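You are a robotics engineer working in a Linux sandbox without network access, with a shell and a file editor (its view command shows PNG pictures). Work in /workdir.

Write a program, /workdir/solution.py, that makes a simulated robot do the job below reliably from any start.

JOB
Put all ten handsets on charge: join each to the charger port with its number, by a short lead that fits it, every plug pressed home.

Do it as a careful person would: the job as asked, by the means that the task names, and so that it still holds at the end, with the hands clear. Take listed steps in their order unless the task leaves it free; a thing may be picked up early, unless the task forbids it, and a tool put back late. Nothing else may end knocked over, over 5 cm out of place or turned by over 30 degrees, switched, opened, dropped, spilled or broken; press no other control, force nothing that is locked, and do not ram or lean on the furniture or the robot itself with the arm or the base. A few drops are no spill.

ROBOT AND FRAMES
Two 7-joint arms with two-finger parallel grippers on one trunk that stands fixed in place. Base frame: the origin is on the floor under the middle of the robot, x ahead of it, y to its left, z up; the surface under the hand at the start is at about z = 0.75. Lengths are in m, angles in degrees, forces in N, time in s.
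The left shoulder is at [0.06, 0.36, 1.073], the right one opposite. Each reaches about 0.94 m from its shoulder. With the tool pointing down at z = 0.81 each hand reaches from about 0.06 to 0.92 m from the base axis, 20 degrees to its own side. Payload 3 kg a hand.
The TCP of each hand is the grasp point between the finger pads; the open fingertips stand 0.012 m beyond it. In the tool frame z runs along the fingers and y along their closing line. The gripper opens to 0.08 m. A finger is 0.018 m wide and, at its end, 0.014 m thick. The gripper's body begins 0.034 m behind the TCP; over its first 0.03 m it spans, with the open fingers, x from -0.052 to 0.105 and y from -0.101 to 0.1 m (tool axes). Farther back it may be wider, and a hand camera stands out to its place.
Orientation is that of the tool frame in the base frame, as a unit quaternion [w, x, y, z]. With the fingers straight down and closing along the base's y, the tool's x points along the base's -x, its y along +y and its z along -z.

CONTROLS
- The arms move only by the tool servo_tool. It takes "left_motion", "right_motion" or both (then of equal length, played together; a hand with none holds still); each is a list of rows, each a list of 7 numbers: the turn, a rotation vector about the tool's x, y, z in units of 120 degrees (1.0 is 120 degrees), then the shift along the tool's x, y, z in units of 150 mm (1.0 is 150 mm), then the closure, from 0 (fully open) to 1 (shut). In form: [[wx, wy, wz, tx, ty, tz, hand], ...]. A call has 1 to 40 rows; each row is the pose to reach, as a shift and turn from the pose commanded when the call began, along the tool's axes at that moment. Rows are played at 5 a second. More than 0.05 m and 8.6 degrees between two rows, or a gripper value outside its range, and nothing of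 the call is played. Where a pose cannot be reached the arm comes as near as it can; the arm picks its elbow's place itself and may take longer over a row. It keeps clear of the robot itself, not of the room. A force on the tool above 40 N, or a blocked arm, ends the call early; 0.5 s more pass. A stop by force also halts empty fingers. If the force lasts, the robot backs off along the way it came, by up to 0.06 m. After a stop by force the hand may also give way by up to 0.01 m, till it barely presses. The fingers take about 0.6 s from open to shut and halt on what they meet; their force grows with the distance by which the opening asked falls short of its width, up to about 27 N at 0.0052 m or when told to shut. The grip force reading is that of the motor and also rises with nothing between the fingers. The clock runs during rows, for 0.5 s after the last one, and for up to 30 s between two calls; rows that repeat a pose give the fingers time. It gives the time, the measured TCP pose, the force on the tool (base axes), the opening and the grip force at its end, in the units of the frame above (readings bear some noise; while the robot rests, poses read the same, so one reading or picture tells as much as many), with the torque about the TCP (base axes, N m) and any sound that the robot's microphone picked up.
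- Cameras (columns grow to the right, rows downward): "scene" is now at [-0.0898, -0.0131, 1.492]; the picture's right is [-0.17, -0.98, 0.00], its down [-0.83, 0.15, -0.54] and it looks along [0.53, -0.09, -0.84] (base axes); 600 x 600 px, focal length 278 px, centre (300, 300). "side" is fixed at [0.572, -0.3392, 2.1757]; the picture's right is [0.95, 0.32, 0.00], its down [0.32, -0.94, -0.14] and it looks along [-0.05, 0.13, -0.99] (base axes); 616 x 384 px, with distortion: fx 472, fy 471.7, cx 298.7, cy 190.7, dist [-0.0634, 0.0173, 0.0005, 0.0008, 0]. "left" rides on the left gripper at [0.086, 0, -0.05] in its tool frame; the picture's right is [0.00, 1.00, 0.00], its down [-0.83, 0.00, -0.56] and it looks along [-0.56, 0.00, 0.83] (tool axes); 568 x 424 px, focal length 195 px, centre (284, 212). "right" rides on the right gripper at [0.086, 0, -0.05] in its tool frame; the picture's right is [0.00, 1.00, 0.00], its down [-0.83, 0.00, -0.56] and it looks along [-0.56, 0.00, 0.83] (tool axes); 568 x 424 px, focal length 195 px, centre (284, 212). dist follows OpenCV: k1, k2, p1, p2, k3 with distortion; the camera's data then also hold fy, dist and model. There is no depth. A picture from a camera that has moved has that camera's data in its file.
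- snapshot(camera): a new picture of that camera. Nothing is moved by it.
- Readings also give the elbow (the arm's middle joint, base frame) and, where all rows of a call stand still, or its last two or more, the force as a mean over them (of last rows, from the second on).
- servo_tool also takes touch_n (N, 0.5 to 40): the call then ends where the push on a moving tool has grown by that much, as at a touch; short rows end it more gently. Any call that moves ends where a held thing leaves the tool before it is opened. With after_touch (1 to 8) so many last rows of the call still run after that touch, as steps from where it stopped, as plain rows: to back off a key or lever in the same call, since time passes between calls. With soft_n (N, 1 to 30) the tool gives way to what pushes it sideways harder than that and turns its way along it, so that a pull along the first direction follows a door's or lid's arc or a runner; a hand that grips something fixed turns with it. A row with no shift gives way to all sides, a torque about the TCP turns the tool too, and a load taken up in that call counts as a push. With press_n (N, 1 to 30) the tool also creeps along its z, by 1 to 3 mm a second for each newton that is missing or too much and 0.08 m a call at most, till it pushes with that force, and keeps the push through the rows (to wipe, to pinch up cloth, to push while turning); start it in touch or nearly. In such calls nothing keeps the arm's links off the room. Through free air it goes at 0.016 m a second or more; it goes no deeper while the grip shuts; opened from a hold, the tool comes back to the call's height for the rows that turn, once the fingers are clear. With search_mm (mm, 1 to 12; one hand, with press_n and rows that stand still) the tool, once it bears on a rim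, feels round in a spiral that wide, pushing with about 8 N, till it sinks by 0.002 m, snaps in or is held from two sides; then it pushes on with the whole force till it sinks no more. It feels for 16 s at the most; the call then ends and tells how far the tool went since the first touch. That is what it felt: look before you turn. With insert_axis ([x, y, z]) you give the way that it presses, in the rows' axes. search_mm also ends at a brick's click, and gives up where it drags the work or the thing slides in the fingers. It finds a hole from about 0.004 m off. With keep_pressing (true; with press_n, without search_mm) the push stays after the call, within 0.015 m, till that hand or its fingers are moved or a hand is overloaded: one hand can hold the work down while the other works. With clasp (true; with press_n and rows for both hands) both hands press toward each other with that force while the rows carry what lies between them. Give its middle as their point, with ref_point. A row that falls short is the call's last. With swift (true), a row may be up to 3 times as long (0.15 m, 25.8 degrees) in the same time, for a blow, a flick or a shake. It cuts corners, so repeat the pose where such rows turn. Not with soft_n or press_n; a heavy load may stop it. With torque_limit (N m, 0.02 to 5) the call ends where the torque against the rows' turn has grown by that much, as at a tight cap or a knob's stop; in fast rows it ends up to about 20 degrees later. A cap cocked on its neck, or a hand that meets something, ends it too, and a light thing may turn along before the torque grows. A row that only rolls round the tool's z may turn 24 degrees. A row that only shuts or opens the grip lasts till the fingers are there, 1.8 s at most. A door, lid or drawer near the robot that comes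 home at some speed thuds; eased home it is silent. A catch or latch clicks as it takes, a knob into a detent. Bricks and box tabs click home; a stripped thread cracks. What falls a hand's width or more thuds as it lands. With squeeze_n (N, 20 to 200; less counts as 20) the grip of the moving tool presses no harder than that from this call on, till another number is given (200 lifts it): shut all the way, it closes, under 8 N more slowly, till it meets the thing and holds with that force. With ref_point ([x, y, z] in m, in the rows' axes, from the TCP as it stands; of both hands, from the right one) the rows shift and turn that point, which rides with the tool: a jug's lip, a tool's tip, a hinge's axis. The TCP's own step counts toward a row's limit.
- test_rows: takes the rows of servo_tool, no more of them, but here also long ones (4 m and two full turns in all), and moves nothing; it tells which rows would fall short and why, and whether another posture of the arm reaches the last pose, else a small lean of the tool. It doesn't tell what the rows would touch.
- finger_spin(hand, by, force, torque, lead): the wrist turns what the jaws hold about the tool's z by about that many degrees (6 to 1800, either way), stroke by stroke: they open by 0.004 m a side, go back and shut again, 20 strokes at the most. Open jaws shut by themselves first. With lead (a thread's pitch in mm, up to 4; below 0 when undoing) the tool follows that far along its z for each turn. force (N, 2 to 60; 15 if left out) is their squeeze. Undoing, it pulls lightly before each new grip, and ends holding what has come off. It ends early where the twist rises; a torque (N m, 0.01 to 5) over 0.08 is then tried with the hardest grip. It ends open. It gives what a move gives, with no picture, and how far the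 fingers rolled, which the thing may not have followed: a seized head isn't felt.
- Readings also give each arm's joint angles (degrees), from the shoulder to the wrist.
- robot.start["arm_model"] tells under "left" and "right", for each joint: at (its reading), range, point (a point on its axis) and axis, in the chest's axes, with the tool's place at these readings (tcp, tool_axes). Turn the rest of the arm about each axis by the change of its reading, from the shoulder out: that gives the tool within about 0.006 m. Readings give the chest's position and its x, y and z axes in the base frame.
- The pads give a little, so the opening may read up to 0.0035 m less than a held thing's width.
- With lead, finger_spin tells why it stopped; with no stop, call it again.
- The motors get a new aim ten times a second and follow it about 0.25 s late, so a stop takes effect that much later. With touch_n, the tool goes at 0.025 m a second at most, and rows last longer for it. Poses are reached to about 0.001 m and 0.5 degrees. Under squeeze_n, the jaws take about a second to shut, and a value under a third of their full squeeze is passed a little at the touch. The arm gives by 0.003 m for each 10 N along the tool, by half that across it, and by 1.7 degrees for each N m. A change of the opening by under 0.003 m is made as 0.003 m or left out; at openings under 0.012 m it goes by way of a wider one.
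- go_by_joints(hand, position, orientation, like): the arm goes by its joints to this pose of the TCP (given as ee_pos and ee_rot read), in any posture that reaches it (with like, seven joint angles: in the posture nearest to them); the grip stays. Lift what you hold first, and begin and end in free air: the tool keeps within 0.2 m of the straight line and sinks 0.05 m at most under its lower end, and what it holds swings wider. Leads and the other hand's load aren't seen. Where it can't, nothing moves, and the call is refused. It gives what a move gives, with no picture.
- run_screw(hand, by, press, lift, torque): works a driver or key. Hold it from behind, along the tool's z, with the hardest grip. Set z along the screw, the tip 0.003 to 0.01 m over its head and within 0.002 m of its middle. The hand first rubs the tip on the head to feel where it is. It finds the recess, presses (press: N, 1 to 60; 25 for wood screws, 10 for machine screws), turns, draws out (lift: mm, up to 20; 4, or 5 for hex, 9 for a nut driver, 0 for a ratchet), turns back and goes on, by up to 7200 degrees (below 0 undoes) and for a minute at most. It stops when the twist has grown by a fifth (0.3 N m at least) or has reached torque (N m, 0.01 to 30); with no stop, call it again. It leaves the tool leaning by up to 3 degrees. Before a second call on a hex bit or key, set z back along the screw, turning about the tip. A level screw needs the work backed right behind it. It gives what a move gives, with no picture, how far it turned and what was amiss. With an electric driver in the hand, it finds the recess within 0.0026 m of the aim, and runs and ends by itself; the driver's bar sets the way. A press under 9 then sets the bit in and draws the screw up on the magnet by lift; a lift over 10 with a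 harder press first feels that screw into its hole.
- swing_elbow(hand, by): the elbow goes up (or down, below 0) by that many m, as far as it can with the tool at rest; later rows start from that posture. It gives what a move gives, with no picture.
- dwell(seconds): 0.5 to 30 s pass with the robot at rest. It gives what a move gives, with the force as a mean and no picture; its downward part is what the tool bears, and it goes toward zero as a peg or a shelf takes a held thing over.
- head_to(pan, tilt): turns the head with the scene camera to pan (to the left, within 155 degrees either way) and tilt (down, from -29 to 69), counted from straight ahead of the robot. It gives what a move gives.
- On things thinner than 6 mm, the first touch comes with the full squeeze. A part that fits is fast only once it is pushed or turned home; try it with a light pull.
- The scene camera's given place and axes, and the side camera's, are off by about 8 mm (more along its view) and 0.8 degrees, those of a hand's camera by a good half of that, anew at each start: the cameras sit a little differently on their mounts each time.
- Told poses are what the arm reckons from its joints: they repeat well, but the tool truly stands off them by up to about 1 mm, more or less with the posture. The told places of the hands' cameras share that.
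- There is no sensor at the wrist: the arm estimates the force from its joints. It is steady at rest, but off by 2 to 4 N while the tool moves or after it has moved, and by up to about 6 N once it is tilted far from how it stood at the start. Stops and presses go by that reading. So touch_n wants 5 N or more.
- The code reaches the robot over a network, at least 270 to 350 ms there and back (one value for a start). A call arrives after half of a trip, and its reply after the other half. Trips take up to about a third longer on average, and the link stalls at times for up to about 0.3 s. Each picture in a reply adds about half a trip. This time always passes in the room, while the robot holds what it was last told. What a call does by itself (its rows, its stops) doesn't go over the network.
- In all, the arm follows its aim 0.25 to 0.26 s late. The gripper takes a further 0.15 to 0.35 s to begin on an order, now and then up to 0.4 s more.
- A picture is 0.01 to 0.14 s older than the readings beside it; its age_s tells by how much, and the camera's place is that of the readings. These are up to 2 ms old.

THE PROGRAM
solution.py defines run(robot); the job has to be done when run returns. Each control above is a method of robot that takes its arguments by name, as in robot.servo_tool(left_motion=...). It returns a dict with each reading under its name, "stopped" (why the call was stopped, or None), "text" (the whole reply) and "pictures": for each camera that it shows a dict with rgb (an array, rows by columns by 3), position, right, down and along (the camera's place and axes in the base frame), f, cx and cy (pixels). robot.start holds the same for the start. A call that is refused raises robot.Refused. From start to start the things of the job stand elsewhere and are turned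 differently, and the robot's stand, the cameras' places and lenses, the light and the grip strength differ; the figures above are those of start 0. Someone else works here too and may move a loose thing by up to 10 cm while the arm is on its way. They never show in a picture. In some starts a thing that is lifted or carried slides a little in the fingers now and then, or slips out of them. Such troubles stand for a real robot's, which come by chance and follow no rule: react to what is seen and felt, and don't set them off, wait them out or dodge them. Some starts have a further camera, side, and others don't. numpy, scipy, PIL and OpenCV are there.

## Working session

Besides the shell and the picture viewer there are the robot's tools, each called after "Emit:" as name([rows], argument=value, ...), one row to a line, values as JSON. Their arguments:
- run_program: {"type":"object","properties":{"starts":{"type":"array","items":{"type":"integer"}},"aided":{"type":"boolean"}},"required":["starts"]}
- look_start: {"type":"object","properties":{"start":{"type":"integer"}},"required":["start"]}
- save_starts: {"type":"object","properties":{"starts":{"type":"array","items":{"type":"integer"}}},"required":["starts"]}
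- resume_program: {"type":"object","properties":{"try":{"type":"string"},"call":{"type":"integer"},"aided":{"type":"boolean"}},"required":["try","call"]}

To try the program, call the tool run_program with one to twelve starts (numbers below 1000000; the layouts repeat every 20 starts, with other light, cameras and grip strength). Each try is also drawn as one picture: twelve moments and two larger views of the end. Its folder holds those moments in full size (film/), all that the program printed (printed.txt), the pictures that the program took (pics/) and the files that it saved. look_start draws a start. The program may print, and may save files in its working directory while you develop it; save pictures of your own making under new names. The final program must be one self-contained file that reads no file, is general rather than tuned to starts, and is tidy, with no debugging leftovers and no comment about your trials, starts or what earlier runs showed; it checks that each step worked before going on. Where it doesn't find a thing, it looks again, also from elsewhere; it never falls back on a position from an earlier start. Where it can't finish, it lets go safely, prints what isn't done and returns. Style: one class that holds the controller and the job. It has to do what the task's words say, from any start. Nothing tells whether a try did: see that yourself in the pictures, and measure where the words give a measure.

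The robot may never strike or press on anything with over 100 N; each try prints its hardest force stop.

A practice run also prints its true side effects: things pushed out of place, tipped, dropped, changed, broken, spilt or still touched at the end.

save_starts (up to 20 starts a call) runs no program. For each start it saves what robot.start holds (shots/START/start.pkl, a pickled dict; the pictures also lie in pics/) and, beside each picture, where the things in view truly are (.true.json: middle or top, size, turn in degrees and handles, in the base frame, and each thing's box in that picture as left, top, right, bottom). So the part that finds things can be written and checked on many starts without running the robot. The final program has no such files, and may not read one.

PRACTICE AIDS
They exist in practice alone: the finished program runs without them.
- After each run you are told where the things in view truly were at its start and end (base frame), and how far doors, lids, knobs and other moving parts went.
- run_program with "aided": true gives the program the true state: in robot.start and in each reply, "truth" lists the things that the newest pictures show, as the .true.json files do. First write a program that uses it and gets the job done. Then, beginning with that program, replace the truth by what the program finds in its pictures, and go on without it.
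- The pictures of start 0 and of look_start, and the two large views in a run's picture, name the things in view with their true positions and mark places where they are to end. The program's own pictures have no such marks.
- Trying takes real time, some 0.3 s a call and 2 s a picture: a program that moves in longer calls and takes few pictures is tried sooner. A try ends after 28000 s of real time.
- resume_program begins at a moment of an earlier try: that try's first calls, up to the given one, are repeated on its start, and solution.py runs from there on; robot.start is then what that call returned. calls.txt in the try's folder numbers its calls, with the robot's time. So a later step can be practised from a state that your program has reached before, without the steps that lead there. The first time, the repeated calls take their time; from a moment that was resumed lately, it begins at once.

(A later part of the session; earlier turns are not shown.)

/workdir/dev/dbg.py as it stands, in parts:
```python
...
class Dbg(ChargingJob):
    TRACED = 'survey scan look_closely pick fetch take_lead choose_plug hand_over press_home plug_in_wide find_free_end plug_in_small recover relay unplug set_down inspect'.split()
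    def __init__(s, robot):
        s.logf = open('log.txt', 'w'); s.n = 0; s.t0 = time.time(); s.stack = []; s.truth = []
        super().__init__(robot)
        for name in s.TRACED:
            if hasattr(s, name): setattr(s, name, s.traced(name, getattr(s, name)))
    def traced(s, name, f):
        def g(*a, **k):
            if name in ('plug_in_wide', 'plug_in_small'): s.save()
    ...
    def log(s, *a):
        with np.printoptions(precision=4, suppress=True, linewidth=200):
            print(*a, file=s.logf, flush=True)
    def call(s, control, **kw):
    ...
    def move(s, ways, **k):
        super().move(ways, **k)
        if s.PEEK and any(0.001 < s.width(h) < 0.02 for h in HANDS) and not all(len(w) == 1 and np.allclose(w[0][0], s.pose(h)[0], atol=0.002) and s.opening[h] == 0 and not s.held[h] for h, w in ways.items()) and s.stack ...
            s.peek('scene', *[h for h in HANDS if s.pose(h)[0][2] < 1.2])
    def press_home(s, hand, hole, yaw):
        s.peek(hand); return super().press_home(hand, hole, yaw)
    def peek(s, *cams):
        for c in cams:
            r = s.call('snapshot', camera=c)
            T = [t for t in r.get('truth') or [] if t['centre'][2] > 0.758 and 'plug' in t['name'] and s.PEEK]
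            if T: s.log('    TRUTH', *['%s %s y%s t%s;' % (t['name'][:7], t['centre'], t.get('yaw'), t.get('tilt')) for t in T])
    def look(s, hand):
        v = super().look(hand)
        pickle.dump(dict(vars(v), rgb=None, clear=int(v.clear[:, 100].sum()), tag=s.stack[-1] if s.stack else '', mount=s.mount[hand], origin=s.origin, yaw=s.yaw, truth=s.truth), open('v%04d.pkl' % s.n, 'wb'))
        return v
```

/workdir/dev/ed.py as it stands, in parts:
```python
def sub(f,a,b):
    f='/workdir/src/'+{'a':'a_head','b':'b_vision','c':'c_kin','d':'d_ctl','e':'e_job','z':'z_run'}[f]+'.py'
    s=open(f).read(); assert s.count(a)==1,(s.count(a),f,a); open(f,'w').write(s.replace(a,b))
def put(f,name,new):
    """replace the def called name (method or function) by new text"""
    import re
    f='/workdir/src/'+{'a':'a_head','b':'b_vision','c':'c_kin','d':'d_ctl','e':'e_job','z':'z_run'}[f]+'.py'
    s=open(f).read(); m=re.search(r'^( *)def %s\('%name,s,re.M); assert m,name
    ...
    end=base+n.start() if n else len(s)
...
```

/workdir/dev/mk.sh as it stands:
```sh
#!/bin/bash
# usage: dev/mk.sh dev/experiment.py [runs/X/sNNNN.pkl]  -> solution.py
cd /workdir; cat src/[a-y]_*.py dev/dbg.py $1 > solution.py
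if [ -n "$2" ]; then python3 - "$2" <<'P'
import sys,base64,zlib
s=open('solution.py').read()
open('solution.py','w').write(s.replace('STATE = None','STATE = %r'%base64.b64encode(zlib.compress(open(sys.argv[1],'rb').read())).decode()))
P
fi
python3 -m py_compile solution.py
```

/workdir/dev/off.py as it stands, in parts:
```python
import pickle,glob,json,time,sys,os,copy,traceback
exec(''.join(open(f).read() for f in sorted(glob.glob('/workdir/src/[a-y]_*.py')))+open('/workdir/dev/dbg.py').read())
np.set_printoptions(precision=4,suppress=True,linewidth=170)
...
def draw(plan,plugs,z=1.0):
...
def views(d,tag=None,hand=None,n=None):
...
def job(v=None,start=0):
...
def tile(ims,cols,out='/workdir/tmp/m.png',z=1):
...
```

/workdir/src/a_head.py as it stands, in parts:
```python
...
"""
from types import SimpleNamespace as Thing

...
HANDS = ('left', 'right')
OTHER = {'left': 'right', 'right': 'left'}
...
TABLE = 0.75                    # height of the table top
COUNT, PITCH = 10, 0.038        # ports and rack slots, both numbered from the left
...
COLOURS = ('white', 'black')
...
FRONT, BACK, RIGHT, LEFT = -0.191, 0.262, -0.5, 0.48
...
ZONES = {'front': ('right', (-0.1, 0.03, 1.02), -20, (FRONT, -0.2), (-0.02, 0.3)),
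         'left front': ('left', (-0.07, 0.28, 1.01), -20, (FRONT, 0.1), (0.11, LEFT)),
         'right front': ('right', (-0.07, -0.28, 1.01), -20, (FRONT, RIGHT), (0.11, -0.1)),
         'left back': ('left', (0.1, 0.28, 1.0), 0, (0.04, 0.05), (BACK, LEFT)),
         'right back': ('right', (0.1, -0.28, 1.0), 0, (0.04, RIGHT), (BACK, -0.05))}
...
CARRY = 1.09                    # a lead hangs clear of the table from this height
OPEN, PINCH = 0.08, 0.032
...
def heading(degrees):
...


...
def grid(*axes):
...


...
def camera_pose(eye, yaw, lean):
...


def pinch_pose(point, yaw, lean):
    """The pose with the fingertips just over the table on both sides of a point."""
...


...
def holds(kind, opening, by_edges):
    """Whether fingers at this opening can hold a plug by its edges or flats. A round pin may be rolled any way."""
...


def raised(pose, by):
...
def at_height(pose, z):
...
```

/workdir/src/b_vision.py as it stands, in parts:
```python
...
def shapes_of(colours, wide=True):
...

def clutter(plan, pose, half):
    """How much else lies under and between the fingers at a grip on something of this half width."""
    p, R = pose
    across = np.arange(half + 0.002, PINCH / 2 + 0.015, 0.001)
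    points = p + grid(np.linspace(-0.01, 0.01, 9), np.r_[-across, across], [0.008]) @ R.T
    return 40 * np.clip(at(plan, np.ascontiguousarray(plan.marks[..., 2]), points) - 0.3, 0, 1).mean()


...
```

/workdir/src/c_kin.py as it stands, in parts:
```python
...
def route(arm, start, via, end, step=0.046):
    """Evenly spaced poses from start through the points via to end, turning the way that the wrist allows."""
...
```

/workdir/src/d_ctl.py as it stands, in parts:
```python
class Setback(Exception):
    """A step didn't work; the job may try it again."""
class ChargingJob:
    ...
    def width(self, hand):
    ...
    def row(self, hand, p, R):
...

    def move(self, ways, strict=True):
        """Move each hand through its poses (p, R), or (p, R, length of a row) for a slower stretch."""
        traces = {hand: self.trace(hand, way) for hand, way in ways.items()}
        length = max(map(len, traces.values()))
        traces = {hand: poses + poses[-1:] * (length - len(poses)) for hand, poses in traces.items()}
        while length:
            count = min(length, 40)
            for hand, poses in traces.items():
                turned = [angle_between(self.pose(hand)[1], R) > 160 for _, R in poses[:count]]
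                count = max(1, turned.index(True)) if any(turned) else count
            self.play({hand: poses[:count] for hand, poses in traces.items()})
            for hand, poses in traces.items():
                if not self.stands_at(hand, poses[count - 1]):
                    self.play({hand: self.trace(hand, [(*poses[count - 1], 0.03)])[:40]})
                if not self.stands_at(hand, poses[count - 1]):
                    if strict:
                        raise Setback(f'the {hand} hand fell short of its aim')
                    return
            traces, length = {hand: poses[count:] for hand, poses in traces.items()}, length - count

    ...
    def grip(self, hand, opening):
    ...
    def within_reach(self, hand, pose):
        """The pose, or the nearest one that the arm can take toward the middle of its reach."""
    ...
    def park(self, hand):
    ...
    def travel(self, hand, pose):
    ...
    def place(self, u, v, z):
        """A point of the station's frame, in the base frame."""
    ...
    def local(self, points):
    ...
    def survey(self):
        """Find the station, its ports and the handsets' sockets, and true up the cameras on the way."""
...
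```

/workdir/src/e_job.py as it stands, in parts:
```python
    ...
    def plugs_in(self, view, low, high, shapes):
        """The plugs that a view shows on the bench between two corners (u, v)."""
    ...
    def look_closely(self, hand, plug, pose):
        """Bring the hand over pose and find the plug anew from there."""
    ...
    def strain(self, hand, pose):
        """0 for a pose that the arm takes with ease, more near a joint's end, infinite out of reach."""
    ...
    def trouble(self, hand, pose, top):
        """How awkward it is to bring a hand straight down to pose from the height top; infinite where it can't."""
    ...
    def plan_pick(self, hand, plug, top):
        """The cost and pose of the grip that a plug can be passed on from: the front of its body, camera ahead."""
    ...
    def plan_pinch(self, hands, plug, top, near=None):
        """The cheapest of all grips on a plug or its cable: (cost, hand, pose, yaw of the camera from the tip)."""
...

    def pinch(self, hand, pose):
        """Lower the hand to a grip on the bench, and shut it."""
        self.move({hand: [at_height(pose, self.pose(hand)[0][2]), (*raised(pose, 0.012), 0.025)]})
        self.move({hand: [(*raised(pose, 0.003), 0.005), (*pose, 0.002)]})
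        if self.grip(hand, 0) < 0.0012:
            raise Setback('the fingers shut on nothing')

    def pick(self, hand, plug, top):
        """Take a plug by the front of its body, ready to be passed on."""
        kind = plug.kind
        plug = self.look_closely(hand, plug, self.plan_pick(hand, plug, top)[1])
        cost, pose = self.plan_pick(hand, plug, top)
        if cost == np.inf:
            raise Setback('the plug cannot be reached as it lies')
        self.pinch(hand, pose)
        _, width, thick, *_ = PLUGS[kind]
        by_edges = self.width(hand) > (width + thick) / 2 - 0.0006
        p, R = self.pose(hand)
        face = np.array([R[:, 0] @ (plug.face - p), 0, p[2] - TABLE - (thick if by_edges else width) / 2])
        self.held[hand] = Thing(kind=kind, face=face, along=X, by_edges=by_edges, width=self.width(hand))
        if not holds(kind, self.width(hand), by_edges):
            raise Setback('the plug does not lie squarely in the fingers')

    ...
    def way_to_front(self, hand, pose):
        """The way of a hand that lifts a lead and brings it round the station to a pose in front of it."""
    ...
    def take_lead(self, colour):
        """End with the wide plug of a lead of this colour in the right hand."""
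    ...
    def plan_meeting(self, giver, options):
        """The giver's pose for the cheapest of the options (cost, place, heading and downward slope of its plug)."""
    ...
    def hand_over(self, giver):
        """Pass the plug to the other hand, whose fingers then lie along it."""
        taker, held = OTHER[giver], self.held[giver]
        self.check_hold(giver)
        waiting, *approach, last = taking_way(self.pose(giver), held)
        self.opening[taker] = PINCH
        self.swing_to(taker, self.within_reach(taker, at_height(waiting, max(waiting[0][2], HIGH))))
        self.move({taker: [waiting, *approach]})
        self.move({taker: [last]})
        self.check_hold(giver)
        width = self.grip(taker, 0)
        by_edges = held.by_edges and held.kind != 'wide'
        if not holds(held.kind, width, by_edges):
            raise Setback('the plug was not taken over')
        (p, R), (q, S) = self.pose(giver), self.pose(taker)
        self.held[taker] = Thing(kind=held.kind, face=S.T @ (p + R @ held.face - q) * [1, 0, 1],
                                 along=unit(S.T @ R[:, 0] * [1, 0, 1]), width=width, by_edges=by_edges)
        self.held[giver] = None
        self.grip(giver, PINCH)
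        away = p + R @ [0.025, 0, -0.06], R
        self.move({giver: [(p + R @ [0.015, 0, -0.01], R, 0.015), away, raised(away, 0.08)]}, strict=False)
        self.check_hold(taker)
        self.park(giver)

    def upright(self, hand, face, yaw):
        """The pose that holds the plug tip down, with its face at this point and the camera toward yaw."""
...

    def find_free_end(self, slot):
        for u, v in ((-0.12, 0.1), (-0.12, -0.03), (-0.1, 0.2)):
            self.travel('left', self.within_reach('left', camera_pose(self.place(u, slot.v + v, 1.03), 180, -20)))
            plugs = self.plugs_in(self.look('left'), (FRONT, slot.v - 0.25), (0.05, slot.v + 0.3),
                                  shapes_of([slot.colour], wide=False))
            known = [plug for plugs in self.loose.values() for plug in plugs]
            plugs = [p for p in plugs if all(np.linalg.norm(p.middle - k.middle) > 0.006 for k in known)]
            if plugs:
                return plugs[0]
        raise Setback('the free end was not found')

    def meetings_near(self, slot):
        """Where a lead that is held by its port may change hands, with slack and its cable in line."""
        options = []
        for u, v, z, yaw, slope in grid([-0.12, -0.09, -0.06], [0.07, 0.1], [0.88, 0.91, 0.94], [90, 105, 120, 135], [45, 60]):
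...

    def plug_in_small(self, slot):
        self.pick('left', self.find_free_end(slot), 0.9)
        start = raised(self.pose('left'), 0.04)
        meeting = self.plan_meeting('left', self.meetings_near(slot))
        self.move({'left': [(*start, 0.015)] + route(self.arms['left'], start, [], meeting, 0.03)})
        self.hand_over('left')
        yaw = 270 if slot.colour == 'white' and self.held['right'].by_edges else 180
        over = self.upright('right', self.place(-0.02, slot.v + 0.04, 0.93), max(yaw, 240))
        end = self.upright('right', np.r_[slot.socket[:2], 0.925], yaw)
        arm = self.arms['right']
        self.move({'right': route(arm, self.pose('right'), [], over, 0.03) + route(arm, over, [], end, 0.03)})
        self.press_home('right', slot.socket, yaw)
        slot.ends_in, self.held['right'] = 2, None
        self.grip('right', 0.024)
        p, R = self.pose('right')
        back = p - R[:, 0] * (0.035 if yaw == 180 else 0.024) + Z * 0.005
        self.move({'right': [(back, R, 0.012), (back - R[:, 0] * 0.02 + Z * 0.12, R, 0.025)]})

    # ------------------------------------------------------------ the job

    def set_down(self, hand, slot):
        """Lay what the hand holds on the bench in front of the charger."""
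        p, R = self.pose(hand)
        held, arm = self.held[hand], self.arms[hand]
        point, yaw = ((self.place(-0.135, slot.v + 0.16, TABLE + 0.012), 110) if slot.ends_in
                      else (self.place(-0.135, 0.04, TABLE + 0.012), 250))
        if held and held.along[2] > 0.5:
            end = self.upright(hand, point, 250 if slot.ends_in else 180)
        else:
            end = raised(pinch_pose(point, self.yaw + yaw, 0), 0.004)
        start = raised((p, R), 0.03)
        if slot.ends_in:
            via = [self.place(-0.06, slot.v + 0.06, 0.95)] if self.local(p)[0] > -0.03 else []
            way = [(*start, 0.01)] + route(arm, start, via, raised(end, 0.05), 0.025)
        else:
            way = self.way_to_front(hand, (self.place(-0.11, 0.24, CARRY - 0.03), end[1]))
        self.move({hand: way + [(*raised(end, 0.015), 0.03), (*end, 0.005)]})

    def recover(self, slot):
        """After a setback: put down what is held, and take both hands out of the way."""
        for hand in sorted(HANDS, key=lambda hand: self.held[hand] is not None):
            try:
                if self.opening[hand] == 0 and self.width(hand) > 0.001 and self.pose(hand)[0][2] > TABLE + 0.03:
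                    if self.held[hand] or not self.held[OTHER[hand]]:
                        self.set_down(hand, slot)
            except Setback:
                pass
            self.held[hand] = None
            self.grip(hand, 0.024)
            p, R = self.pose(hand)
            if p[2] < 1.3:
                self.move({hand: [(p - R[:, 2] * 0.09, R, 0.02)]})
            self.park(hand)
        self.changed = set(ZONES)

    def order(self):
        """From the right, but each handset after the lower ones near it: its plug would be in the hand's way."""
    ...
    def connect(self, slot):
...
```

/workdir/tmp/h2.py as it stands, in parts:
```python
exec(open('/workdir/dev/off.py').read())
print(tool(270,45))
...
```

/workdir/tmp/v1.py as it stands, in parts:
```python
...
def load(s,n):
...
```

```bash
cd /workdir; python3 -c "
import cv2,glob,numpy as np
ims=[]
for s in range(20):
    f=f'shots/{s}/pics/000_side.png'
    im=cv2.imread(f)
    if im is not None: ims.append((s,im))
print([s for s,_ in ims])
out=[]
for s,im in ims[:4]:
    print(im.shape)
    out.append(cv2.resize(im[20:300,130:480],None,fx=2,fy=2,interpolation=cv2.INTER_CUBIC))
cv2.imwrite('tmp/m.png',np.vstack([np.hstack(out[:2]),np.hstack(out[2:4])]))
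"; python3 - <<'P'
import json,glob
names={}
for s in range(20):
    T={}
    for f in glob.glob(f'/workdir/shots/{s}/pics/*.true.json'):
        d=json.load(open(f))
        for t in (d if isinstance(d,list) else d.get('things',d)):
            T[(t['name'],tuple(t['centre']))]=t
    if s in (0,1,2):
        print(s)
        for k in sorted(T,key=lambda k:(k[1][1]>-.1,k[1][0])): print('  ',k,T[k].get('yaw'),T[k].get('size'))
P
```

```text
[0, 1, 2, 3, 4, 5, 6, 7, 8, 9, 10, 11, 12, 13, 14, 15, 16, 17, 18, 19]
(384, 616, 3)
(384, 616, 3)
(384, 616, 3)
(384, 616, 3)
0
   ('wide black plug', (0.348, -0.411, 0.754)) 87.0 [0.008, 0.016, 0.041]
   ('short black lead', (0.364, -0.5, 0.752)) None None
   ('round-pin black plug', (0.39, -0.414, 0.754)) -109.0 [0.008, 0.011, 0.041]
   ('short white lead', (0.57, -0.426, 0.752)) None None
   ('short black lead', (0.67, -0.495, 0.752)) None None
   ('wide black plug', (0.67, -0.404, 0.754)) 77.0 [0.008, 0.016, 0.041]
   ('round-pin black plug', (0.711, -0.414, 0.754)) -118.0 [0.008, 0.011, 0.041]
   ('wide white plug', (0.338, 0.153, 0.754)) -105.0 [0.008, 0.016, 0.041]
   ('narrow white plug', (0.378, 0.142, 0.753)) -79.0 [0.007, 0.012, 0.036]
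   ('short white lead', (0.38, 0.23, 0.756)) None None
   ('wide white plug', (0.5, 0.15, 0.754)) -89.0 [0.008, 0.016, 0.041]
   ('short white lead', (0.52, 0.238, 0.752)) None None
   ('narrow white plug', (0.542, 0.151, 0.753)) 93.0 [0.007, 0.012, 0.036]
   ('wide white plug', (0.585, 0.145, 0.754)) -2.0 [0.008, 0.016, 0.041]
   ('narrow white plug', (0.627, 0.15, 0.753)) 107.0 [0.007, 0.012, 0.036]
   ('short white lead', (0.637, 0.218, 0.752)) None None
1
   ('wide black plug', (0.291, -0.324, 0.754)) 75.0 [0.008, 0.016, 0.041]
   ('short black lead', (0.304, -0.416, 0.755)) None None
   ('round-pin black plug', (0.332, -0.335, 0.754)) -113.0 [0.008, 0.011, 0.041]
   ('short white lead', (0.506, -0.582, 0.752)) None None
   ('wide black plug', (0.629, -0.424, 0.754)) 90.0 [0.008, 0.016, 0.041]
   ('short black lead', (0.65, -0.512, 0.752)) None None
   ('round-pin black plug', (0.671, -0.424, 0.754)) -105.0 [0.008, 0.011, 0.041]
   ('short white lead', (0.256, 0.25, 0.752)) None None
   ('wide white plug', (0.276, 0.163, 0.754)) -64.0 [0.008, 0.016, 0.041]
   ('narrow white plug', (0.314, 0.182, 0.753)) 148.0 [0.007, 0.012, 0.036]
   ('wide white plug', (0.492, 0.127, 0.754)) -133.0 [0.008, 0.016, 0.041]
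   ('narrow white plug', (0.527, 0.111, 0.754)) -121.0 [0.007, 0.012, 0.036]
   ('short white lead', (0.553, 0.194, 0.754)) None None
   ('short white lead', (0.577, 0.189, 0.753)) None None
   ('wide white plug', (0.587, 0.1, 0.754)) -139.0 [0.008, 0.016, 0.041]
   ('narrow white plug', (0.626, 0.114, 0.753)) -115.0 [0.007, 0.012, 0.036]
2
   ('wide black plug', (0.315, -0.415, 0.754)) 88.0 [0.008, 0.016, 0.041]
   ('short black lead', (0.332, -0.504, 0.752)) None None
   ('round-pin black plug', (0.357, -0.417, 0.754)) -107.0 [0.008, 0.011, 0.041]
   ('short white lead', (0.614, -0.462, 0.753)) None None
   ('short black lead', (0.665, -0.471, 0.753)) None None
   ('wide black plug', (0.674, -0.384, 0.754)) 32.0 [0.008, 0.016, 0.041]
   ('round-pin black plug', (0.711, -0.391, 0.754)) -43.0 [0.008, 0.011, 0.041]
   ('wide white plug', (0.331, 0.071, 0.754)) -82.0 [0.008, 0.016, 0.041]
   ('short white lead', (0.335, 0.163, 0.752)) None None
   ('narrow white plug', (0.373, 0.084, 0.753)) 99.0 [0.007, 0.012, 0.036]
   ('wide white plug', (0.516, 0.191, 0.754)) -89.0 [0.008, 0.016, 0.041]
   ('short white lead', (0.537, 0.278, 0.752)) None None
   ('narrow white plug', (0.558, 0.191, 0.753)) 93.0 [0.007, 0.012, 0.036]
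   ('short white lead', (0.672, 0.269, 0.752)) None None
   ('wide white plug', (0.676, 0.179, 0.754)) -73.0 [0.008, 0.016, 0.041]
   ('narrow white plug', (0.717, 0.191, 0.753)) 109.0 [0.007, 0.012, 0.036]
```

View /workdir/tmp/m.png

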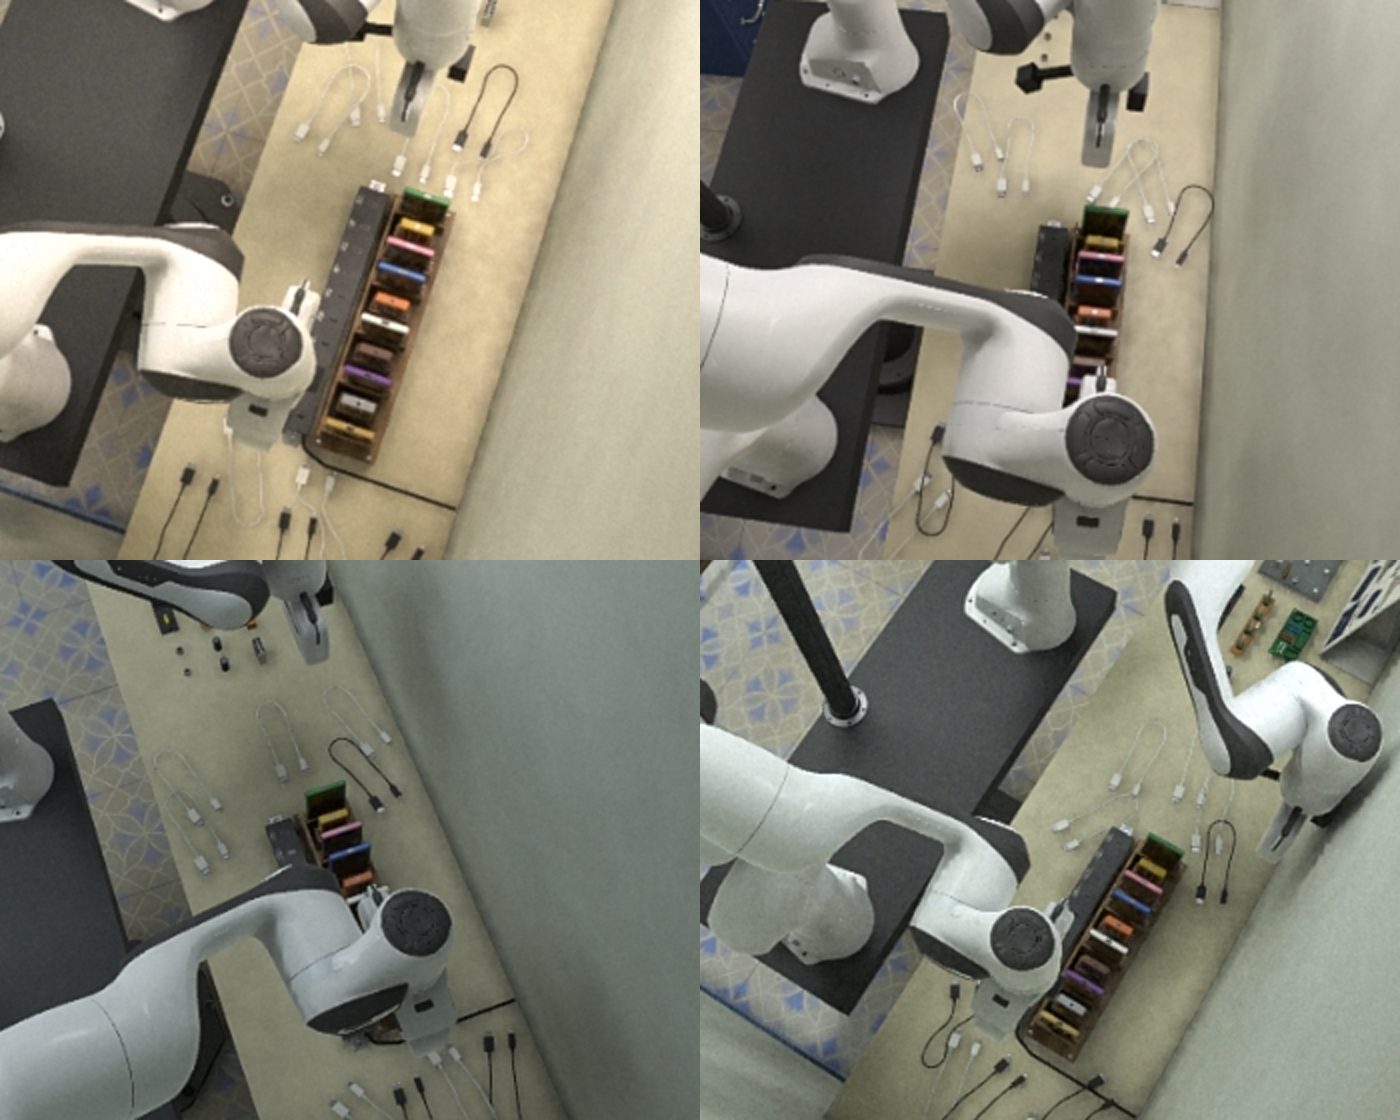

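```bash
cd /workdir; cat tmp/t1.py; python3 - <<'P'
exec(open('/workdir/dev/off.py').read())
V=views('015_start0',n=[46,68])
print(V[0].truth[:3]); print(sorted({t['name'] for v in views('015_start0') for t in v.truth}))
ims=[]
for r in ('015_start0','015_start5','015_start9'):
    for v in views(r,'scan find_free_end'):
        j=job(v)
        if abs(j.local(v.p)[1])<0.2 and len(ims)<12:
            P=j.plugs_in(v,(FRONT,-0.22),(-0.0,0.36),shapes_of(COLOURS))
            if P:
                im=draw(P[0].plan,P,0.9); cv2.putText(im,f'{r} {v.n} {v.tag}',(4,14),0,0.5,(255,255,0),1); ims.append(im[::-1,::-1])
tile(ims,3)
P
```

```text
import pickle,glob,sys
for d in sys.argv[1:]:
    last={}
    for f in sorted(glob.glob(f'/workdir/runs/{d}/v*.pkl')):
        v=pickle.load(open(f,'rb'))
        T=[t for t in v['truth'] if 'plug' in t['name'] and t['centre'][2]>0.775]
        s=' '.join('%s %s t%s;'%(t['name'][:7],t['centre'],t.get('tilt')) for t in T)
        if s and s!=last: print(d,f[-8:-4],s)
        last=s
[{'name': 'short white lead', 'centre': [0.637, 0.218, 0.752], 'corners': [[0.679, 0.252, 0.752], [0.659, 0.268, 0.752], [0.583, 0.164, 0.754], [0.625, 0.167, 0.753]], 'top_z': 0.754}, {'name': 'wide white plug', 'centre': [0.585, 0.145, 0.754], 'size': [0.008, 0.016, 0.041], 'yaw': -2.0, 'tilt': 90, 'foot_top_z': [0.75, 0.758]}, {'name': 'narrow white plug', 'centre': [0.627, 0.15, 0.753], 'size': [0.007, 0.012, 0.036], 'yaw': 107.0, 'tilt': 90, 'foot_top_z': [0.75, 0.757]}]
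['narrow white plug', 'round-pin black plug', 'short black lead', 'short white lead', 'wide black plug', 'wide white plug']
```

View /workdir/tmp/m.png

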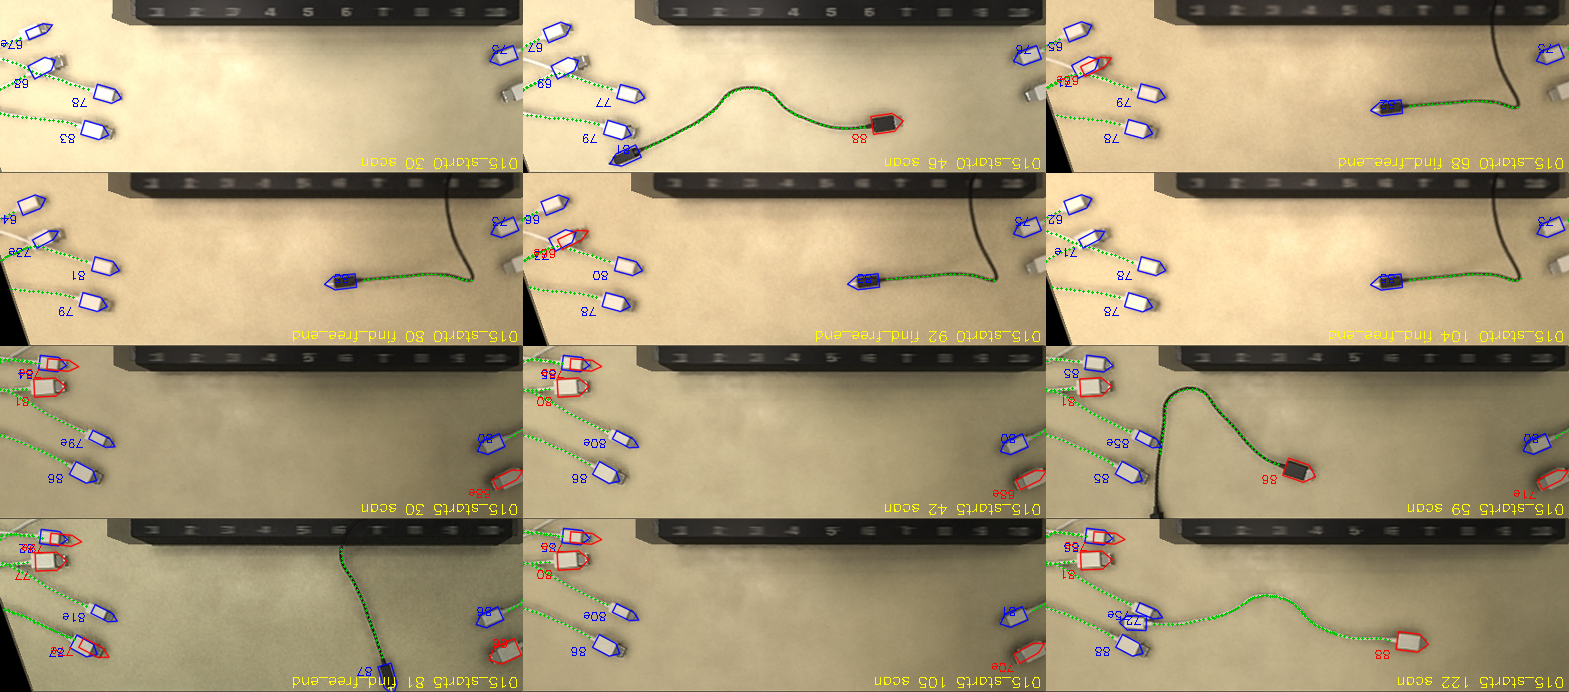

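```bash
cd /workdir; cp -r src tmp/src_c4; cat > tmp/e1.py <<'P'
exec(open('/workdir/dev/ed.py').read())
sub('b','''def clutter(plan, pose, half):''','''def bend_of(plug):
    """1 where the kink half way along a plug's cable turns left, as one follows it from the plug; else -1."""
    headings = np.r_[plug.yaw + 180, plug.cable[:34, 2]]
    return 1 if headings[-1] > headings[int(0.55 * (len(headings) - 1))] else -1


def clutter(plan, pose, half):''')
sub('d','''    def move(self, ways, strict=True):''','''    def move(self, ways, strict=True, **guard):''')
sub('d','''self.play({hand: poses[:count] for hand, poses in traces.items()})''','''self.play({hand: poses[:count] for hand, poses in traces.items()}, **guard)''')
sub('d','''[(*poses[count - 1], 0.03)])[:40]})''','''[(*poses[count - 1], 0.03)])[:40]}, **guard)''')
put('d','play','''
    def play(self, traces, **guard):
        reply = self.call('servo_tool', **guard, **{hand + '_motion': [self.row(hand, *pose) for pose in poses]
                                                    for hand, poses in traces.items()})
        if reply['stopped']:
            raise Setback(reply['stopped'])
''')
put('e','pinch','''
    def pinch(self, hand, pose):
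        """Lower the hand to a grip on the bench, and shut it."""
        self.move({hand: [at_height(pose, self.pose(hand)[0][2]), (*raised(pose, 0.02), 0.025)]})
        self.move({hand: [(*raised(pose, 0.003), 0.004), (*pose, 0.002)]}, touch_n=14)
        if np.linalg.norm(self.pose(hand)[0] - pose[0]) > 0.003:
            raise Setback('the fingers did not get down to the bench')
        if self.grip(hand, 0) < 0.0012:
            raise Setback('the fingers shut on nothing')
''')
sub('e','''        kind = plug.kind
        plug = self.look_closely(hand, plug, self.plan_pick(hand, plug, top)[1])
        cost, pose = self.plan_pick(hand, plug, top)
        if cost == np.inf:''','''        kind, bend = plug.kind, bend_of(plug)
        plug = self.look_closely(hand, plug, self.plan_pick(hand, plug, top)[1])
        cost, pose = self.plan_pick(hand, plug, top)
        if cost > 8:''')
sub('e','''by_edges=by_edges, width=self.width(hand))
        if not holds(kind''','''by_edges=by_edges, width=self.width(hand), bend=bend)
        if not holds(kind''')
put('e','fetch','''
    def plan_laying(self, hand, side, lean, lead):
        """Where a hand begins and ends laying a lead along the charger, with the held end clear of other leads."""
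        others = [p for plugs in self.loose.values() for p in plugs if np.linalg.norm(p.middle - lead.middle) > 0.015]
        lying = np.vstack([[[9, 9]]] + [np.vstack([p.face[:2], p.middle[:2], p.cable[:, :2]]) for p in others])
        options = []
        for y, yaw in grid([-0.12, -0.08, -0.04, 0, 0.04, 0.08], [265, 245, 290]):
            point = self.place(-0.13, 0, 0) * X + Y * y
            end = pinch_pose(point, self.yaw + yaw + side, lean)
            start = self.place(-0.1, self.local(point)[1] + 0.2, CARRY - 0.03), end[1]
            cost = abs(yaw - 265) / 50 + max(0, 0.07 - np.linalg.norm(lying - point[:2], axis=1).min()) / 0.01
            cost += self.trouble('right', pinch_pose(point + heading(yaw) * 0.03, yaw, 0), CARRY) + y
            options.append((cost + self.trouble(hand, end, 0.9) + self.strain(hand, start), start, end))
        cost, start, end = min(options, key=lambda option: option[0])
        if cost == np.inf:
            raise Setback('there is no place to lay the lead')
        return start, end

    def fetch(self, plug):
        """Bring a lead to the front of the station and lay it down along the charger, the held end foremost."""
        _, hand, pose, _ = self.plan_pinch(HANDS, plug, CARRY)
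        plug = self.look_closely(hand, plug, pose)
        cost, _, pose, side = self.plan_pinch([hand], plug, CARRY, pose)
        if cost == np.inf:
            raise Setback('the lead cannot be reached as it lies')
        start, end = self.plan_laying(hand, side, np.degrees(np.arcsin(-pose[1][2, 0])), plug)
        self.pinch(hand, pose)
        self.move({hand: self.way_to_front(hand, start)})
        self.move({hand: [(*raised(end, 0.02), 0.03)]})
        self.move({hand: [(*raised(end, 0.002), 0.005)]}, touch_n=14)
        self.grip(hand, PINCH)
''')
sub('e','''        self.move({taker: [waiting, *approach]})
        self.move({taker: [last]})
''','''        self.move({taker: [waiting, *approach]})
        self.move({taker: [last]}, touch_n=10)
''')
put('e','plug_in_wide','''
    def let_go(self, hand, back):
        """Open the fingers round a seated plug, draw them back from its cable by so much, and lift them away."""
        self.held[hand] = None
        self.grip(hand, 0.026)
        p, R = self.pose(hand)
        p = p - R[:, 0] * back
        self.move({hand: [(p - R[:, 2] * 0.003, R, 0.01), (p - R[:, 2] * 0.04, R, 0.012), (p - R[:, 2] * 0.14, R, 0.03)]})

    def seat_wide(self, slot, u=-0.09):
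        """Let the left hand trail its lead along the bench, from u, and press the wide plug into the port."""
        start = self.upright('left', self.place(u, slot.v + 0.16, 1.03), 180)
        self.move({'left': route(self.arms['left'], self.pose('left'), [], start, 0.03)})
        self.move({'left': [(*self.upright('left', self.place(-0.04, slot.v + 0.01, 0.82), 180), 0.025),
                            (*self.upright('left', slot.port + Z * 0.02, 180), 0.015)]})
        self.press_home('left', slot.port, 180)
        slot.ends_in, slot.wide_grip = 1, (self.pose('left'), self.held['left'])
        self.let_go('left', 0)

    def plug_in_wide(self, slot):
        self.take_lead(slot.colour)
        if not self.held['right'].by_edges:
            raise Setback('the wide plug was caught on its edge')
        options = [(abs(u + 0.1) / 0.03 + abs(y) / 0.05, self.place(u, 0, CARRY - 0.03) * [1, 0, 1] + Y * y, 270, 45)
                   for u, y in grid([-0.125, -0.1, -0.075], [-0.06, -0.03, 0, 0.03])]
        self.move({'right': self.way_to_front('right', self.plan_meeting('right', options))})
        self.hand_over('right')
        self.seat_wide(slot)

    def lay_anew(self, slot, u):
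        """Pull the wide plug out again and put it back, so that the lead's free end comes to lie elsewhere."""
        pose, held = slot.wide_grip
        self.opening['left'] = 0.026
        self.travel('left', (pose[0] - pose[1][:, 2] * 0.12, pose[1]))
        self.move({'left': [(pose[0] - pose[1][:, 2] * 0.045, pose[1], 0.025), (*raised(pose, 0.002), 0.005)]}, touch_n=14)
        if not holds('wide', self.grip('left', 0), False):
            raise Setback('the wide plug was not caught')
        slot.ends_in, self.held['left'] = 0, held
        pose = self.pose('left')
        self.move({'left': [(*raised(pose, 0.02), 0.004), (pose[0] + self.place(-0.07, 0.02, 0.08) - self.origin, pose[1], 0.02),
                            (*self.upright('left', self.place(-0.08, slot.v + 0.08, CARRY), 180), 0.03)]})
        self.seat_wide(slot, u)
''')
put('e','find_free_end','''
    def find_free_end(self, slot):
        """The small plug of the lead in this slot's port, where it lies ready to be picked up; else None."""
        for u, v in ((-0.12, 0.1), (-0.12, -0.03), (-0.1, 0.2)):
            self.travel('left', self.within_reach('left', camera_pose(self.place(u, slot.v + v, 1.03), 180, -20)))
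            plugs = self.plugs_in(self.look('left'), (FRONT, slot.v - 0.25), (0.05, slot.v + 0.3),
                                  shapes_of([slot.colour], wide=False))
            known = [plug for plugs in self.loose.values() for plug in plugs]
            plugs = [p for p in plugs if all(np.linalg.norm(p.middle - k.middle) > 0.006 for k in known)
                     and (p.face - slot.port) @ heading(p.yaw) > 0 and np.linalg.norm(p.face - slot.port) < 0.27]
            if plugs:
                return plugs[0] if self.plan_pick('left', plugs[0], 0.9)[0] < 6 else None
        return None
''')
put('e','plug_in_small','''
    def plug_in_small(self, slot):
        plug = self.find_free_end(slot)
        for u in (-0.11, -0.07):
            if plug is None:
                self.lay_anew(slot, u)
                plug = self.find_free_end(slot)
        if plug is None:
            raise Setback('the free end does not come to lie within reach')
        self.pick('left', plug, 0.9)
        start = raised(self.pose('left'), 0.04)
        meeting = self.plan_meeting('left', self.meetings_near(slot))
        self.move({'left': [(*start, 0.015)] + route(self.arms['left'], start, [], meeting, 0.03)})
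        self.hand_over('left')
        yaw = 270 if slot.colour == 'white' and self.held['right'].by_edges else 180
        over = self.upright('right', self.place(-0.02, slot.v + 0.03, 0.945), max(yaw, 240))
        end = self.upright('right', np.r_[slot.socket[:2], 0.935], yaw)
        arm = self.arms['right']
        self.move({'right': route(arm, self.pose('right'), [], over, 0.03) + route(arm, over, [], end, 0.03)})
        self.press_home('right', slot.socket, yaw)
        slot.ends_in = 2
        self.let_go('right', 0.016)
''')
put('e','recover','''
    def recover(self, slot):
        """After a setback: put down what is held, and take both hands out of the way."""
        for hand in sorted(HANDS, key=lambda hand: self.held[hand] is not None):
            with suppress(Setback):
                if self.opening[hand] == 0 and self.width(hand) > 0.001 and self.pose(hand)[0][2] > TABLE + 0.03:
                    if self.held[hand] or not self.held[OTHER[hand]]:
                        self.set_down(hand, slot)
            self.held[hand] = None
            with suppress(Setback):
                self.grip(hand, 0.026)
                p, R = self.pose(hand)
                if p[2] < 1.3:
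                    self.move({hand: [(p - R[:, 2] * 0.09, R, 0.02)]}, strict=False)
            with suppress(Setback):
                self.park(hand)
        self.changed = set(ZONES)
''')
sub('a','from types import','from contextlib import suppress\nfrom types import')
sub('e','''        self.move({hand: way + [(*raised(end, 0.015), 0.03), (*end, 0.005)]})''','''        self.move({hand: way + [(*raised(end, 0.02), 0.03)]}, strict=False)
        self.move({hand: [(*end, 0.005)]}, touch_n=10)''')
P
python3 tmp/e1.py
python3 - <<'P'
s=open('/workdir/dev/dbg.py').read()
s=s.replace("relay unplug set_down inspect","lay_anew seat_wide set_down inspect")
open('/workdir/dev/dbg.py','w').write(s)
P
cat > dev/j4.py <<'P'

STATE = None
def verdict(j):
    """truth of standing plugs seen in the newest pictures"""
    T = [t for t in j.truth if 'plug' in t['name'] and t['centre'][2] > 0.775]
    out = []
    for t in sorted(T, key=lambda t: (-round(j.local(np.array(t['centre']))[1] / PITCH - .5), t['centre'][2])):
        u, v, z = j.local(np.array(t['centre']))
        out.append('%d%s:%d/%s' % (round(5.5 - v / PITCH), t['name'][0], round(z * 1000), t.get('tilt')))
    return ' '.join(out)
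def run(robot):
    j = Dbg(robot)
    try:
        if STATE:
            import base64, zlib
            vars(j).update(pickle.loads(zlib.decompress(base64.b64decode(STATE))))
        else:
            j.survey()
            j.log(j.origin, j.yaw, j.mount, [(s.colour, j.local(s.socket)) for s in j.slots])
        fails = 0
        for slot in j.order():
            if slot.ends_in == 2: continue
            j.connect(slot)
            j.peek('right'); j.log('< VERDICT', verdict(j))
            fails += slot.ends_in < 2
            if fails > 1: break
        for hand in HANDS: j.park(hand)
        j.peek('scene'); j.log('< VERDICT', verdict(j))
        print([s.ends_in for s in j.slots], round(j.state['t']))
    except Exception:
        traceback.print_exc(limit=-2)
        j.peek('left', 'right', 'scene')
P
dev/mk.sh dev/j4.py
```

```text
(no output)
```

Emit:
run_program(starts=[0,2,3,7], aided=true)

```text
start 0: the program ran to its end; ended at 961 s after 370 calls; force stops 0; side effects: none; picture: runs/018_start0/film.png
truly, at the start (base frame, m): short white lead middle [0.637, 0.218, 0.752]; wide white plug middle [0.585, 0.145, 0.754], turned -2.0 degrees; narrow white plug middle [0.627, 0.15, 0.753], turned 107.0 degrees; short black lead middle [0.364, -0.5, 0.752]; wide black plug middle [0.348, -0.411, 0.754], turned 87.0 degrees; round-pin black plug middle [0.39, -0.414, 0.754], turned -109.0 degrees; short white lead middle [0.52, 0.238, 0.752]; wide white plug middle [0.5, 0.15, 0.754], turned -89.0 degrees; narrow white plug middle [0.542, 0.151, 0.753], turned 93.0 degrees; short white lead middle [0.38, 0.23, 0.756]; wide white plug middle [0.338, 0.153, 0.754], turned -105.0 degrees; narrow white plug middle [0.378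, 0.142, 0.753], turned -79.0 degrees; short black lead middle [0.67, -0.495, 0.752]; wide black plug middle [0.67, -0.404, 0.754], turned 77.0 degrees; round-pin black plug middle [0.711, -0.414, 0.754], turned -118.0 degrees; short white lead middle [0.57, -0.426, 0.752]
truly, at the end (base frame, m): short white lead middle [0.637, 0.218, 0.752]; wide white plug middle [0.585, 0.145, 0.754], turned -14.0 degrees; narrow white plug middle [0.627, 0.15, 0.753], turned 107.0 degrees; short black lead middle [0.501, -0.267, 0.887]; wide black plug middle [0.482, -0.236, 0.79], turned 90.0 degrees; round-pin black plug middle [0.558, -0.236, 0.883], turned -90.0 degrees; short white lead middle [0.52, 0.238, 0.752]; wide white plug middle [0.5, 0.15, 0.754], turned -89.0 degrees; narrow white plug middle [0.542, 0.151, 0.753], turned 93.0 degrees; short white lead middle [0.429, -0.194, 0.777]; wide white plug middle [0.482, -0.274, 0.79], turned -90.0 degrees; narrow white plug middle [0.429, -0.06, 0.756], turned 178.0 degrees; short black lead middle [0.67, -0.495, 0.752]; wide black plug middle [0.67, -0.404, 0.754], turned 77.0 degrees; round-pin black plug middle [0.711, -0.414, 0.754], turned -118.0 degrees; short white lead middle [0.57, -0.426, 0.752]
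handset 10: the plug does not lie squarely in the fingers
handset 10: the plug does not lie squarely in the fingers
handset 10: the plug does not lie squarely in the fingers
handset 10: the plug does not lie squarely in the fingers
handset 5: stopped in row 7 (left hand): the force on the tool changed by as much as was asked; the commanded pose now lies on the row's line, as far along as the tool got
handset 5: stopped in row 6 (left hand): the force on the tool changed by as much as was asked; the commanded pose now lies on the row's line, as far along as the tool got
handset 5: stopped in row 7 (left hand): the force on the tool changed by as much as was asked; the commanded pose now lies on the row's line, as far along as the tool got
handset 5: stopped in row 6 (left hand): the force on the tool changed by as much as was asked; the commanded pose now lies on the row's line, as far along as the tool got
[0, 0, 0, 0, 1, 0, 2, 2, 2, 1] 960

start 2: the program ran to its end; ended at 1132 s after 430 calls; force stops 0; side effects: none; picture: runs/018_start2/film.png
truly, at the start (base frame, m): short white lead middle [0.672, 0.269, 0.752]; wide white plug middle [0.676, 0.179, 0.754], turned -73.0 degrees; narrow white plug middle [0.717, 0.191, 0.753], turned 109.0 degrees; short black lead middle [0.332, -0.504, 0.752]; wide black plug middle [0.315, -0.415, 0.754], turned 88.0 degrees; round-pin black plug middle [0.357, -0.417, 0.754], turned -107.0 degrees; short white lead middle [0.537, 0.278, 0.752]; wide white plug middle [0.516, 0.191, 0.754], turned -89.0 degrees; narrow white plug middle [0.558, 0.191, 0.753], turned 93.0 degrees; short white lead middle [0.335, 0.163, 0.752]; wide white plug middle [0.331, 0.071, 0.754], turned -82.0 degrees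; narrow white plug middle [0.373, 0.084, 0.753], turned 99.0 degrees; short black lead middle [0.665, -0.471, 0.753]; wide black plug middle [0.674, -0.384, 0.754], turned 32.0 degrees; round-pin black plug middle [0.711, -0.391, 0.754], turned -43.0 degrees; short white lead middle [0.614, -0.462, 0.753]
truly, at the end (base frame, m): short white lead middle [0.672, 0.269, 0.752]; wide white plug middle [0.676, 0.179, 0.754], turned -73.0 degrees; narrow white plug middle [0.717, 0.191, 0.753], turned 109.0 degrees; short black lead middle [0.502, -0.267, 0.887]; wide black plug middle [0.482, -0.236, 0.79], turned 90.0 degrees; round-pin black plug middle [0.558, -0.236, 0.884], turned -90.0 degrees; short white lead middle [0.537, 0.278, 0.752]; wide white plug middle [0.516, 0.191, 0.754], turned -89.0 degrees; narrow white plug middle [0.558, 0.191, 0.753], turned 93.0 degrees; short white lead middle [0.51, -0.239, 0.887]; wide white plug middle [0.482, -0.274, 0.79], turned -91.0 degrees; narrow white plug middle [0.558, -0.274, 0.914], turned 90.0 degrees; short black lead middle [0.665, -0.471, 0.753]; wide black plug middle [0.674, -0.384, 0.754], turned 32.0 degrees; round-pin black plug middle [0.711, -0.391, 0.754], turned -43.0 degrees; short white lead middle [0.614, -0.462, 0.753]
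handset 7: stopped in row 7 (right hand): the force on the tool changed by as much as was asked; the commanded pose now lies on the row's line, as far along as the tool got
handset 5: the plug is not where it was seen
handset 5: the plug is not where it was seen
handset 5: the plug is not where it was seen
handset 5: the plug is not where it was seen
handset 2: the plug is not where it was seen
handset 2: the plug is not where it was seen
handset 2: the plug is not where it was seen
handset 2: the plug is not where it was seen
[0, 0, 0, 0, 0, 2, 2, 2, 2, 2] 1131

start 3: the program ran to its end; ended at 1289 s after 471 calls; force stops 1, the hardest at 40 N; side effects: none; picture: runs/018_start3/film.png
truly, at the start (base frame, m): short white lead middle [0.542, 0.193, 0.753]; wide white plug middle [0.548, 0.101, 0.754], turned -37.0 degrees; narrow white plug middle [0.586, 0.119, 0.753], turned -50.0 degrees; short black lead middle [0.346, -0.429, 0.752]; wide black plug middle [0.317, -0.358, 0.754], turned 101.0 degrees; round-pin black plug middle [0.354, -0.337, 0.754], turned -108.0 degrees; short white lead middle [0.478, 0.259, 0.752]; wide white plug middle [0.475, 0.169, 0.754], turned -78.0 degrees; narrow white plug middle [0.516, 0.178, 0.753], turned 107.0 degrees; short white lead middle [0.386, 0.065, 0.752]; wide white plug middle [0.323, 0.002, 0.754], turned -122.0 degrees; narrow white plug middle [0.358, -0.02, 0.753], turned 62.0 degrees; short black lead middle [0.594, -0.455, 0.753]; wide black plug middle [0.608, -0.365, 0.754], turned 60.0 degrees; round-pin black plug middle [0.644, -0.386, 0.754], turned -174.0 degrees; short white lead middle [0.6, -0.557, 0.752]
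truly, at the end (base frame, m): short white lead middle [0.543, 0.193, 0.753]; wide white plug middle [0.551, 0.101, 0.754], turned -19.0 degrees; narrow white plug middle [0.586, 0.119, 0.753], turned -61.0 degrees; short black lead middle [0.462, -0.24, 0.864]; wide black plug middle [0.433, -0.21, 0.79], turned 89.0 degrees; short white lead middle [0.478, 0.259, 0.752]; wide white plug middle [0.475, 0.169, 0.754], turned -78.0 degrees; narrow white plug middle [0.516, 0.178, 0.753], turned 107.0 degrees; short white lead middle [0.454, -0.287, 0.891]; wide white plug middle [0.432, -0.323, 0.79], turned -90.0 degrees; narrow white plug middle [0.508, -0.324, 0.914], turned 91.0 degrees; short black lead middle [0.594, -0.455, 0.753]; wide black plug middle [0.608, -0.365, 0.754], turned 60.0 degrees; round-pin black plug middle [0.644, -0.386, 0.754], turned -174.0 degrees; short white lead middle [0.6, -0.557, 0.752]; wide white plug middle [0.549, -0.483, 0.754], turned 111.0 degrees
handset 9: there is no place to lay the lead
handset 9: there is no place to lay the lead
handset 9: there is no place to lay the lead
handset 9: there is no place to lay the lead
handset 7: the left hand fell short of its aim
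handset 8: stopped in row 3 (right hand): the force on the tool passed its limit at 40 N (the readings are from after the stop); the commanded pose is now the measured one
handset 6: the plug does not lie squarely in the fingers
handset 2: the fingers shut on nothing
handset 2: stopped in row 7 (left hand): the force on the tool changed by as much as was asked; the commanded pose now lies on the row's line, as far along as the tool got
handset 2: stopped in row 7 (left hand): the force on the tool changed by as much as was asked; the commanded pose now lies on the row's line, as far along as the tool got
handset 2: stopped in row 7 (left hand): the force on the tool changed by as much as was asked; the commanded pose now lies on the row's line, as far along as the tool got
[0, 0, 0, 0, 2, 2, 2, 2, 0, 2] 1288

start 7: the program ran to its end; ended at 498 s after 185 calls; force stops 0; side effects: none; picture: runs/018_start7/film.png
truly, at the start (base frame, m): short white lead middle [0.552, 0.292, 0.752]; wide white plug middle [0.519, 0.208, 0.754], turned 101.0 degrees; narrow white plug middle [0.561, 0.203, 0.753], turned -34.0 degrees; short black lead middle [0.271, -0.498, 0.752]; wide black plug middle [0.299, -0.411, 0.754], turned 59.0 degrees; round-pin black plug middle [0.335, -0.433, 0.754], turned -137.0 degrees; short white lead middle [0.468, 0.219, 0.752]; wide white plug middle [0.456, 0.13, 0.754], turned -84.0 degrees; narrow white plug middle [0.498, 0.135, 0.753], turned 99.0 degrees; short white lead middle [0.292, 0.189, 0.752]; wide white plug middle [0.269, 0.103, 0.754], turned -91.0 degrees; narrow white plug middle [0.311, 0.102, 0.753], turned 127.0 degrees; short black lead middle [0.615, -0.436, 0.752]; wide black plug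 middle [0.606, -0.342, 0.754], turned -60.0 degrees; round-pin black plug middle [0.644, -0.362, 0.754], turned -130.0 degrees; short white lead middle [0.521, -0.525, 0.753]
truly, at the end (base frame, m): short white lead middle [0.552, 0.292, 0.752]; wide white plug middle [0.519, 0.208, 0.754], turned 101.0 degrees; short black lead middle [0.271, -0.498, 0.752]; wide black plug middle [0.299, -0.411, 0.754], turned 59.0 degrees; round-pin black plug middle [0.335, -0.433, 0.754], turned -137.0 degrees; short white lead middle [0.468, 0.219, 0.752]; wide white plug middle [0.456, 0.13, 0.754], turned -84.0 degrees; narrow white plug middle [0.498, 0.135, 0.753], turned 99.0 degrees; short white lead middle [0.441, -0.302, 0.897]; wide white plug middle [0.432, -0.324, 0.789], turned -89.0 degrees; narrow white plug middle [0.508, -0.324, 0.914], turned 91.0 degrees; short black lead middle [0.615, -0.436, 0.752]; wide black plug middle [0.606, -0.342, 0.754], turned -60.0 degrees; round-pin black plug middle [0.644, -0.362, 0.754], turned -130.0 degrees; short white lead middle [0.521, -0.525, 0.753]; wide white plug middle [0.554, -0.442, 0.754], turned 51.0 degrees
handset 9: there is no place to lay the lead
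handset 9: there is no place to lay the lead
handset 9: there is no place to lay the lead
handset 9: there is no place to lay the lead
handset 7: there is no place to lay the lead
handset 7: there is no place to lay the lead
handset 7: there is no place to lay the lead
handset 7: there is no place to lay the lead
[0, 0, 0, 0, 0, 0, 0, 0, 0, 2] 497
```

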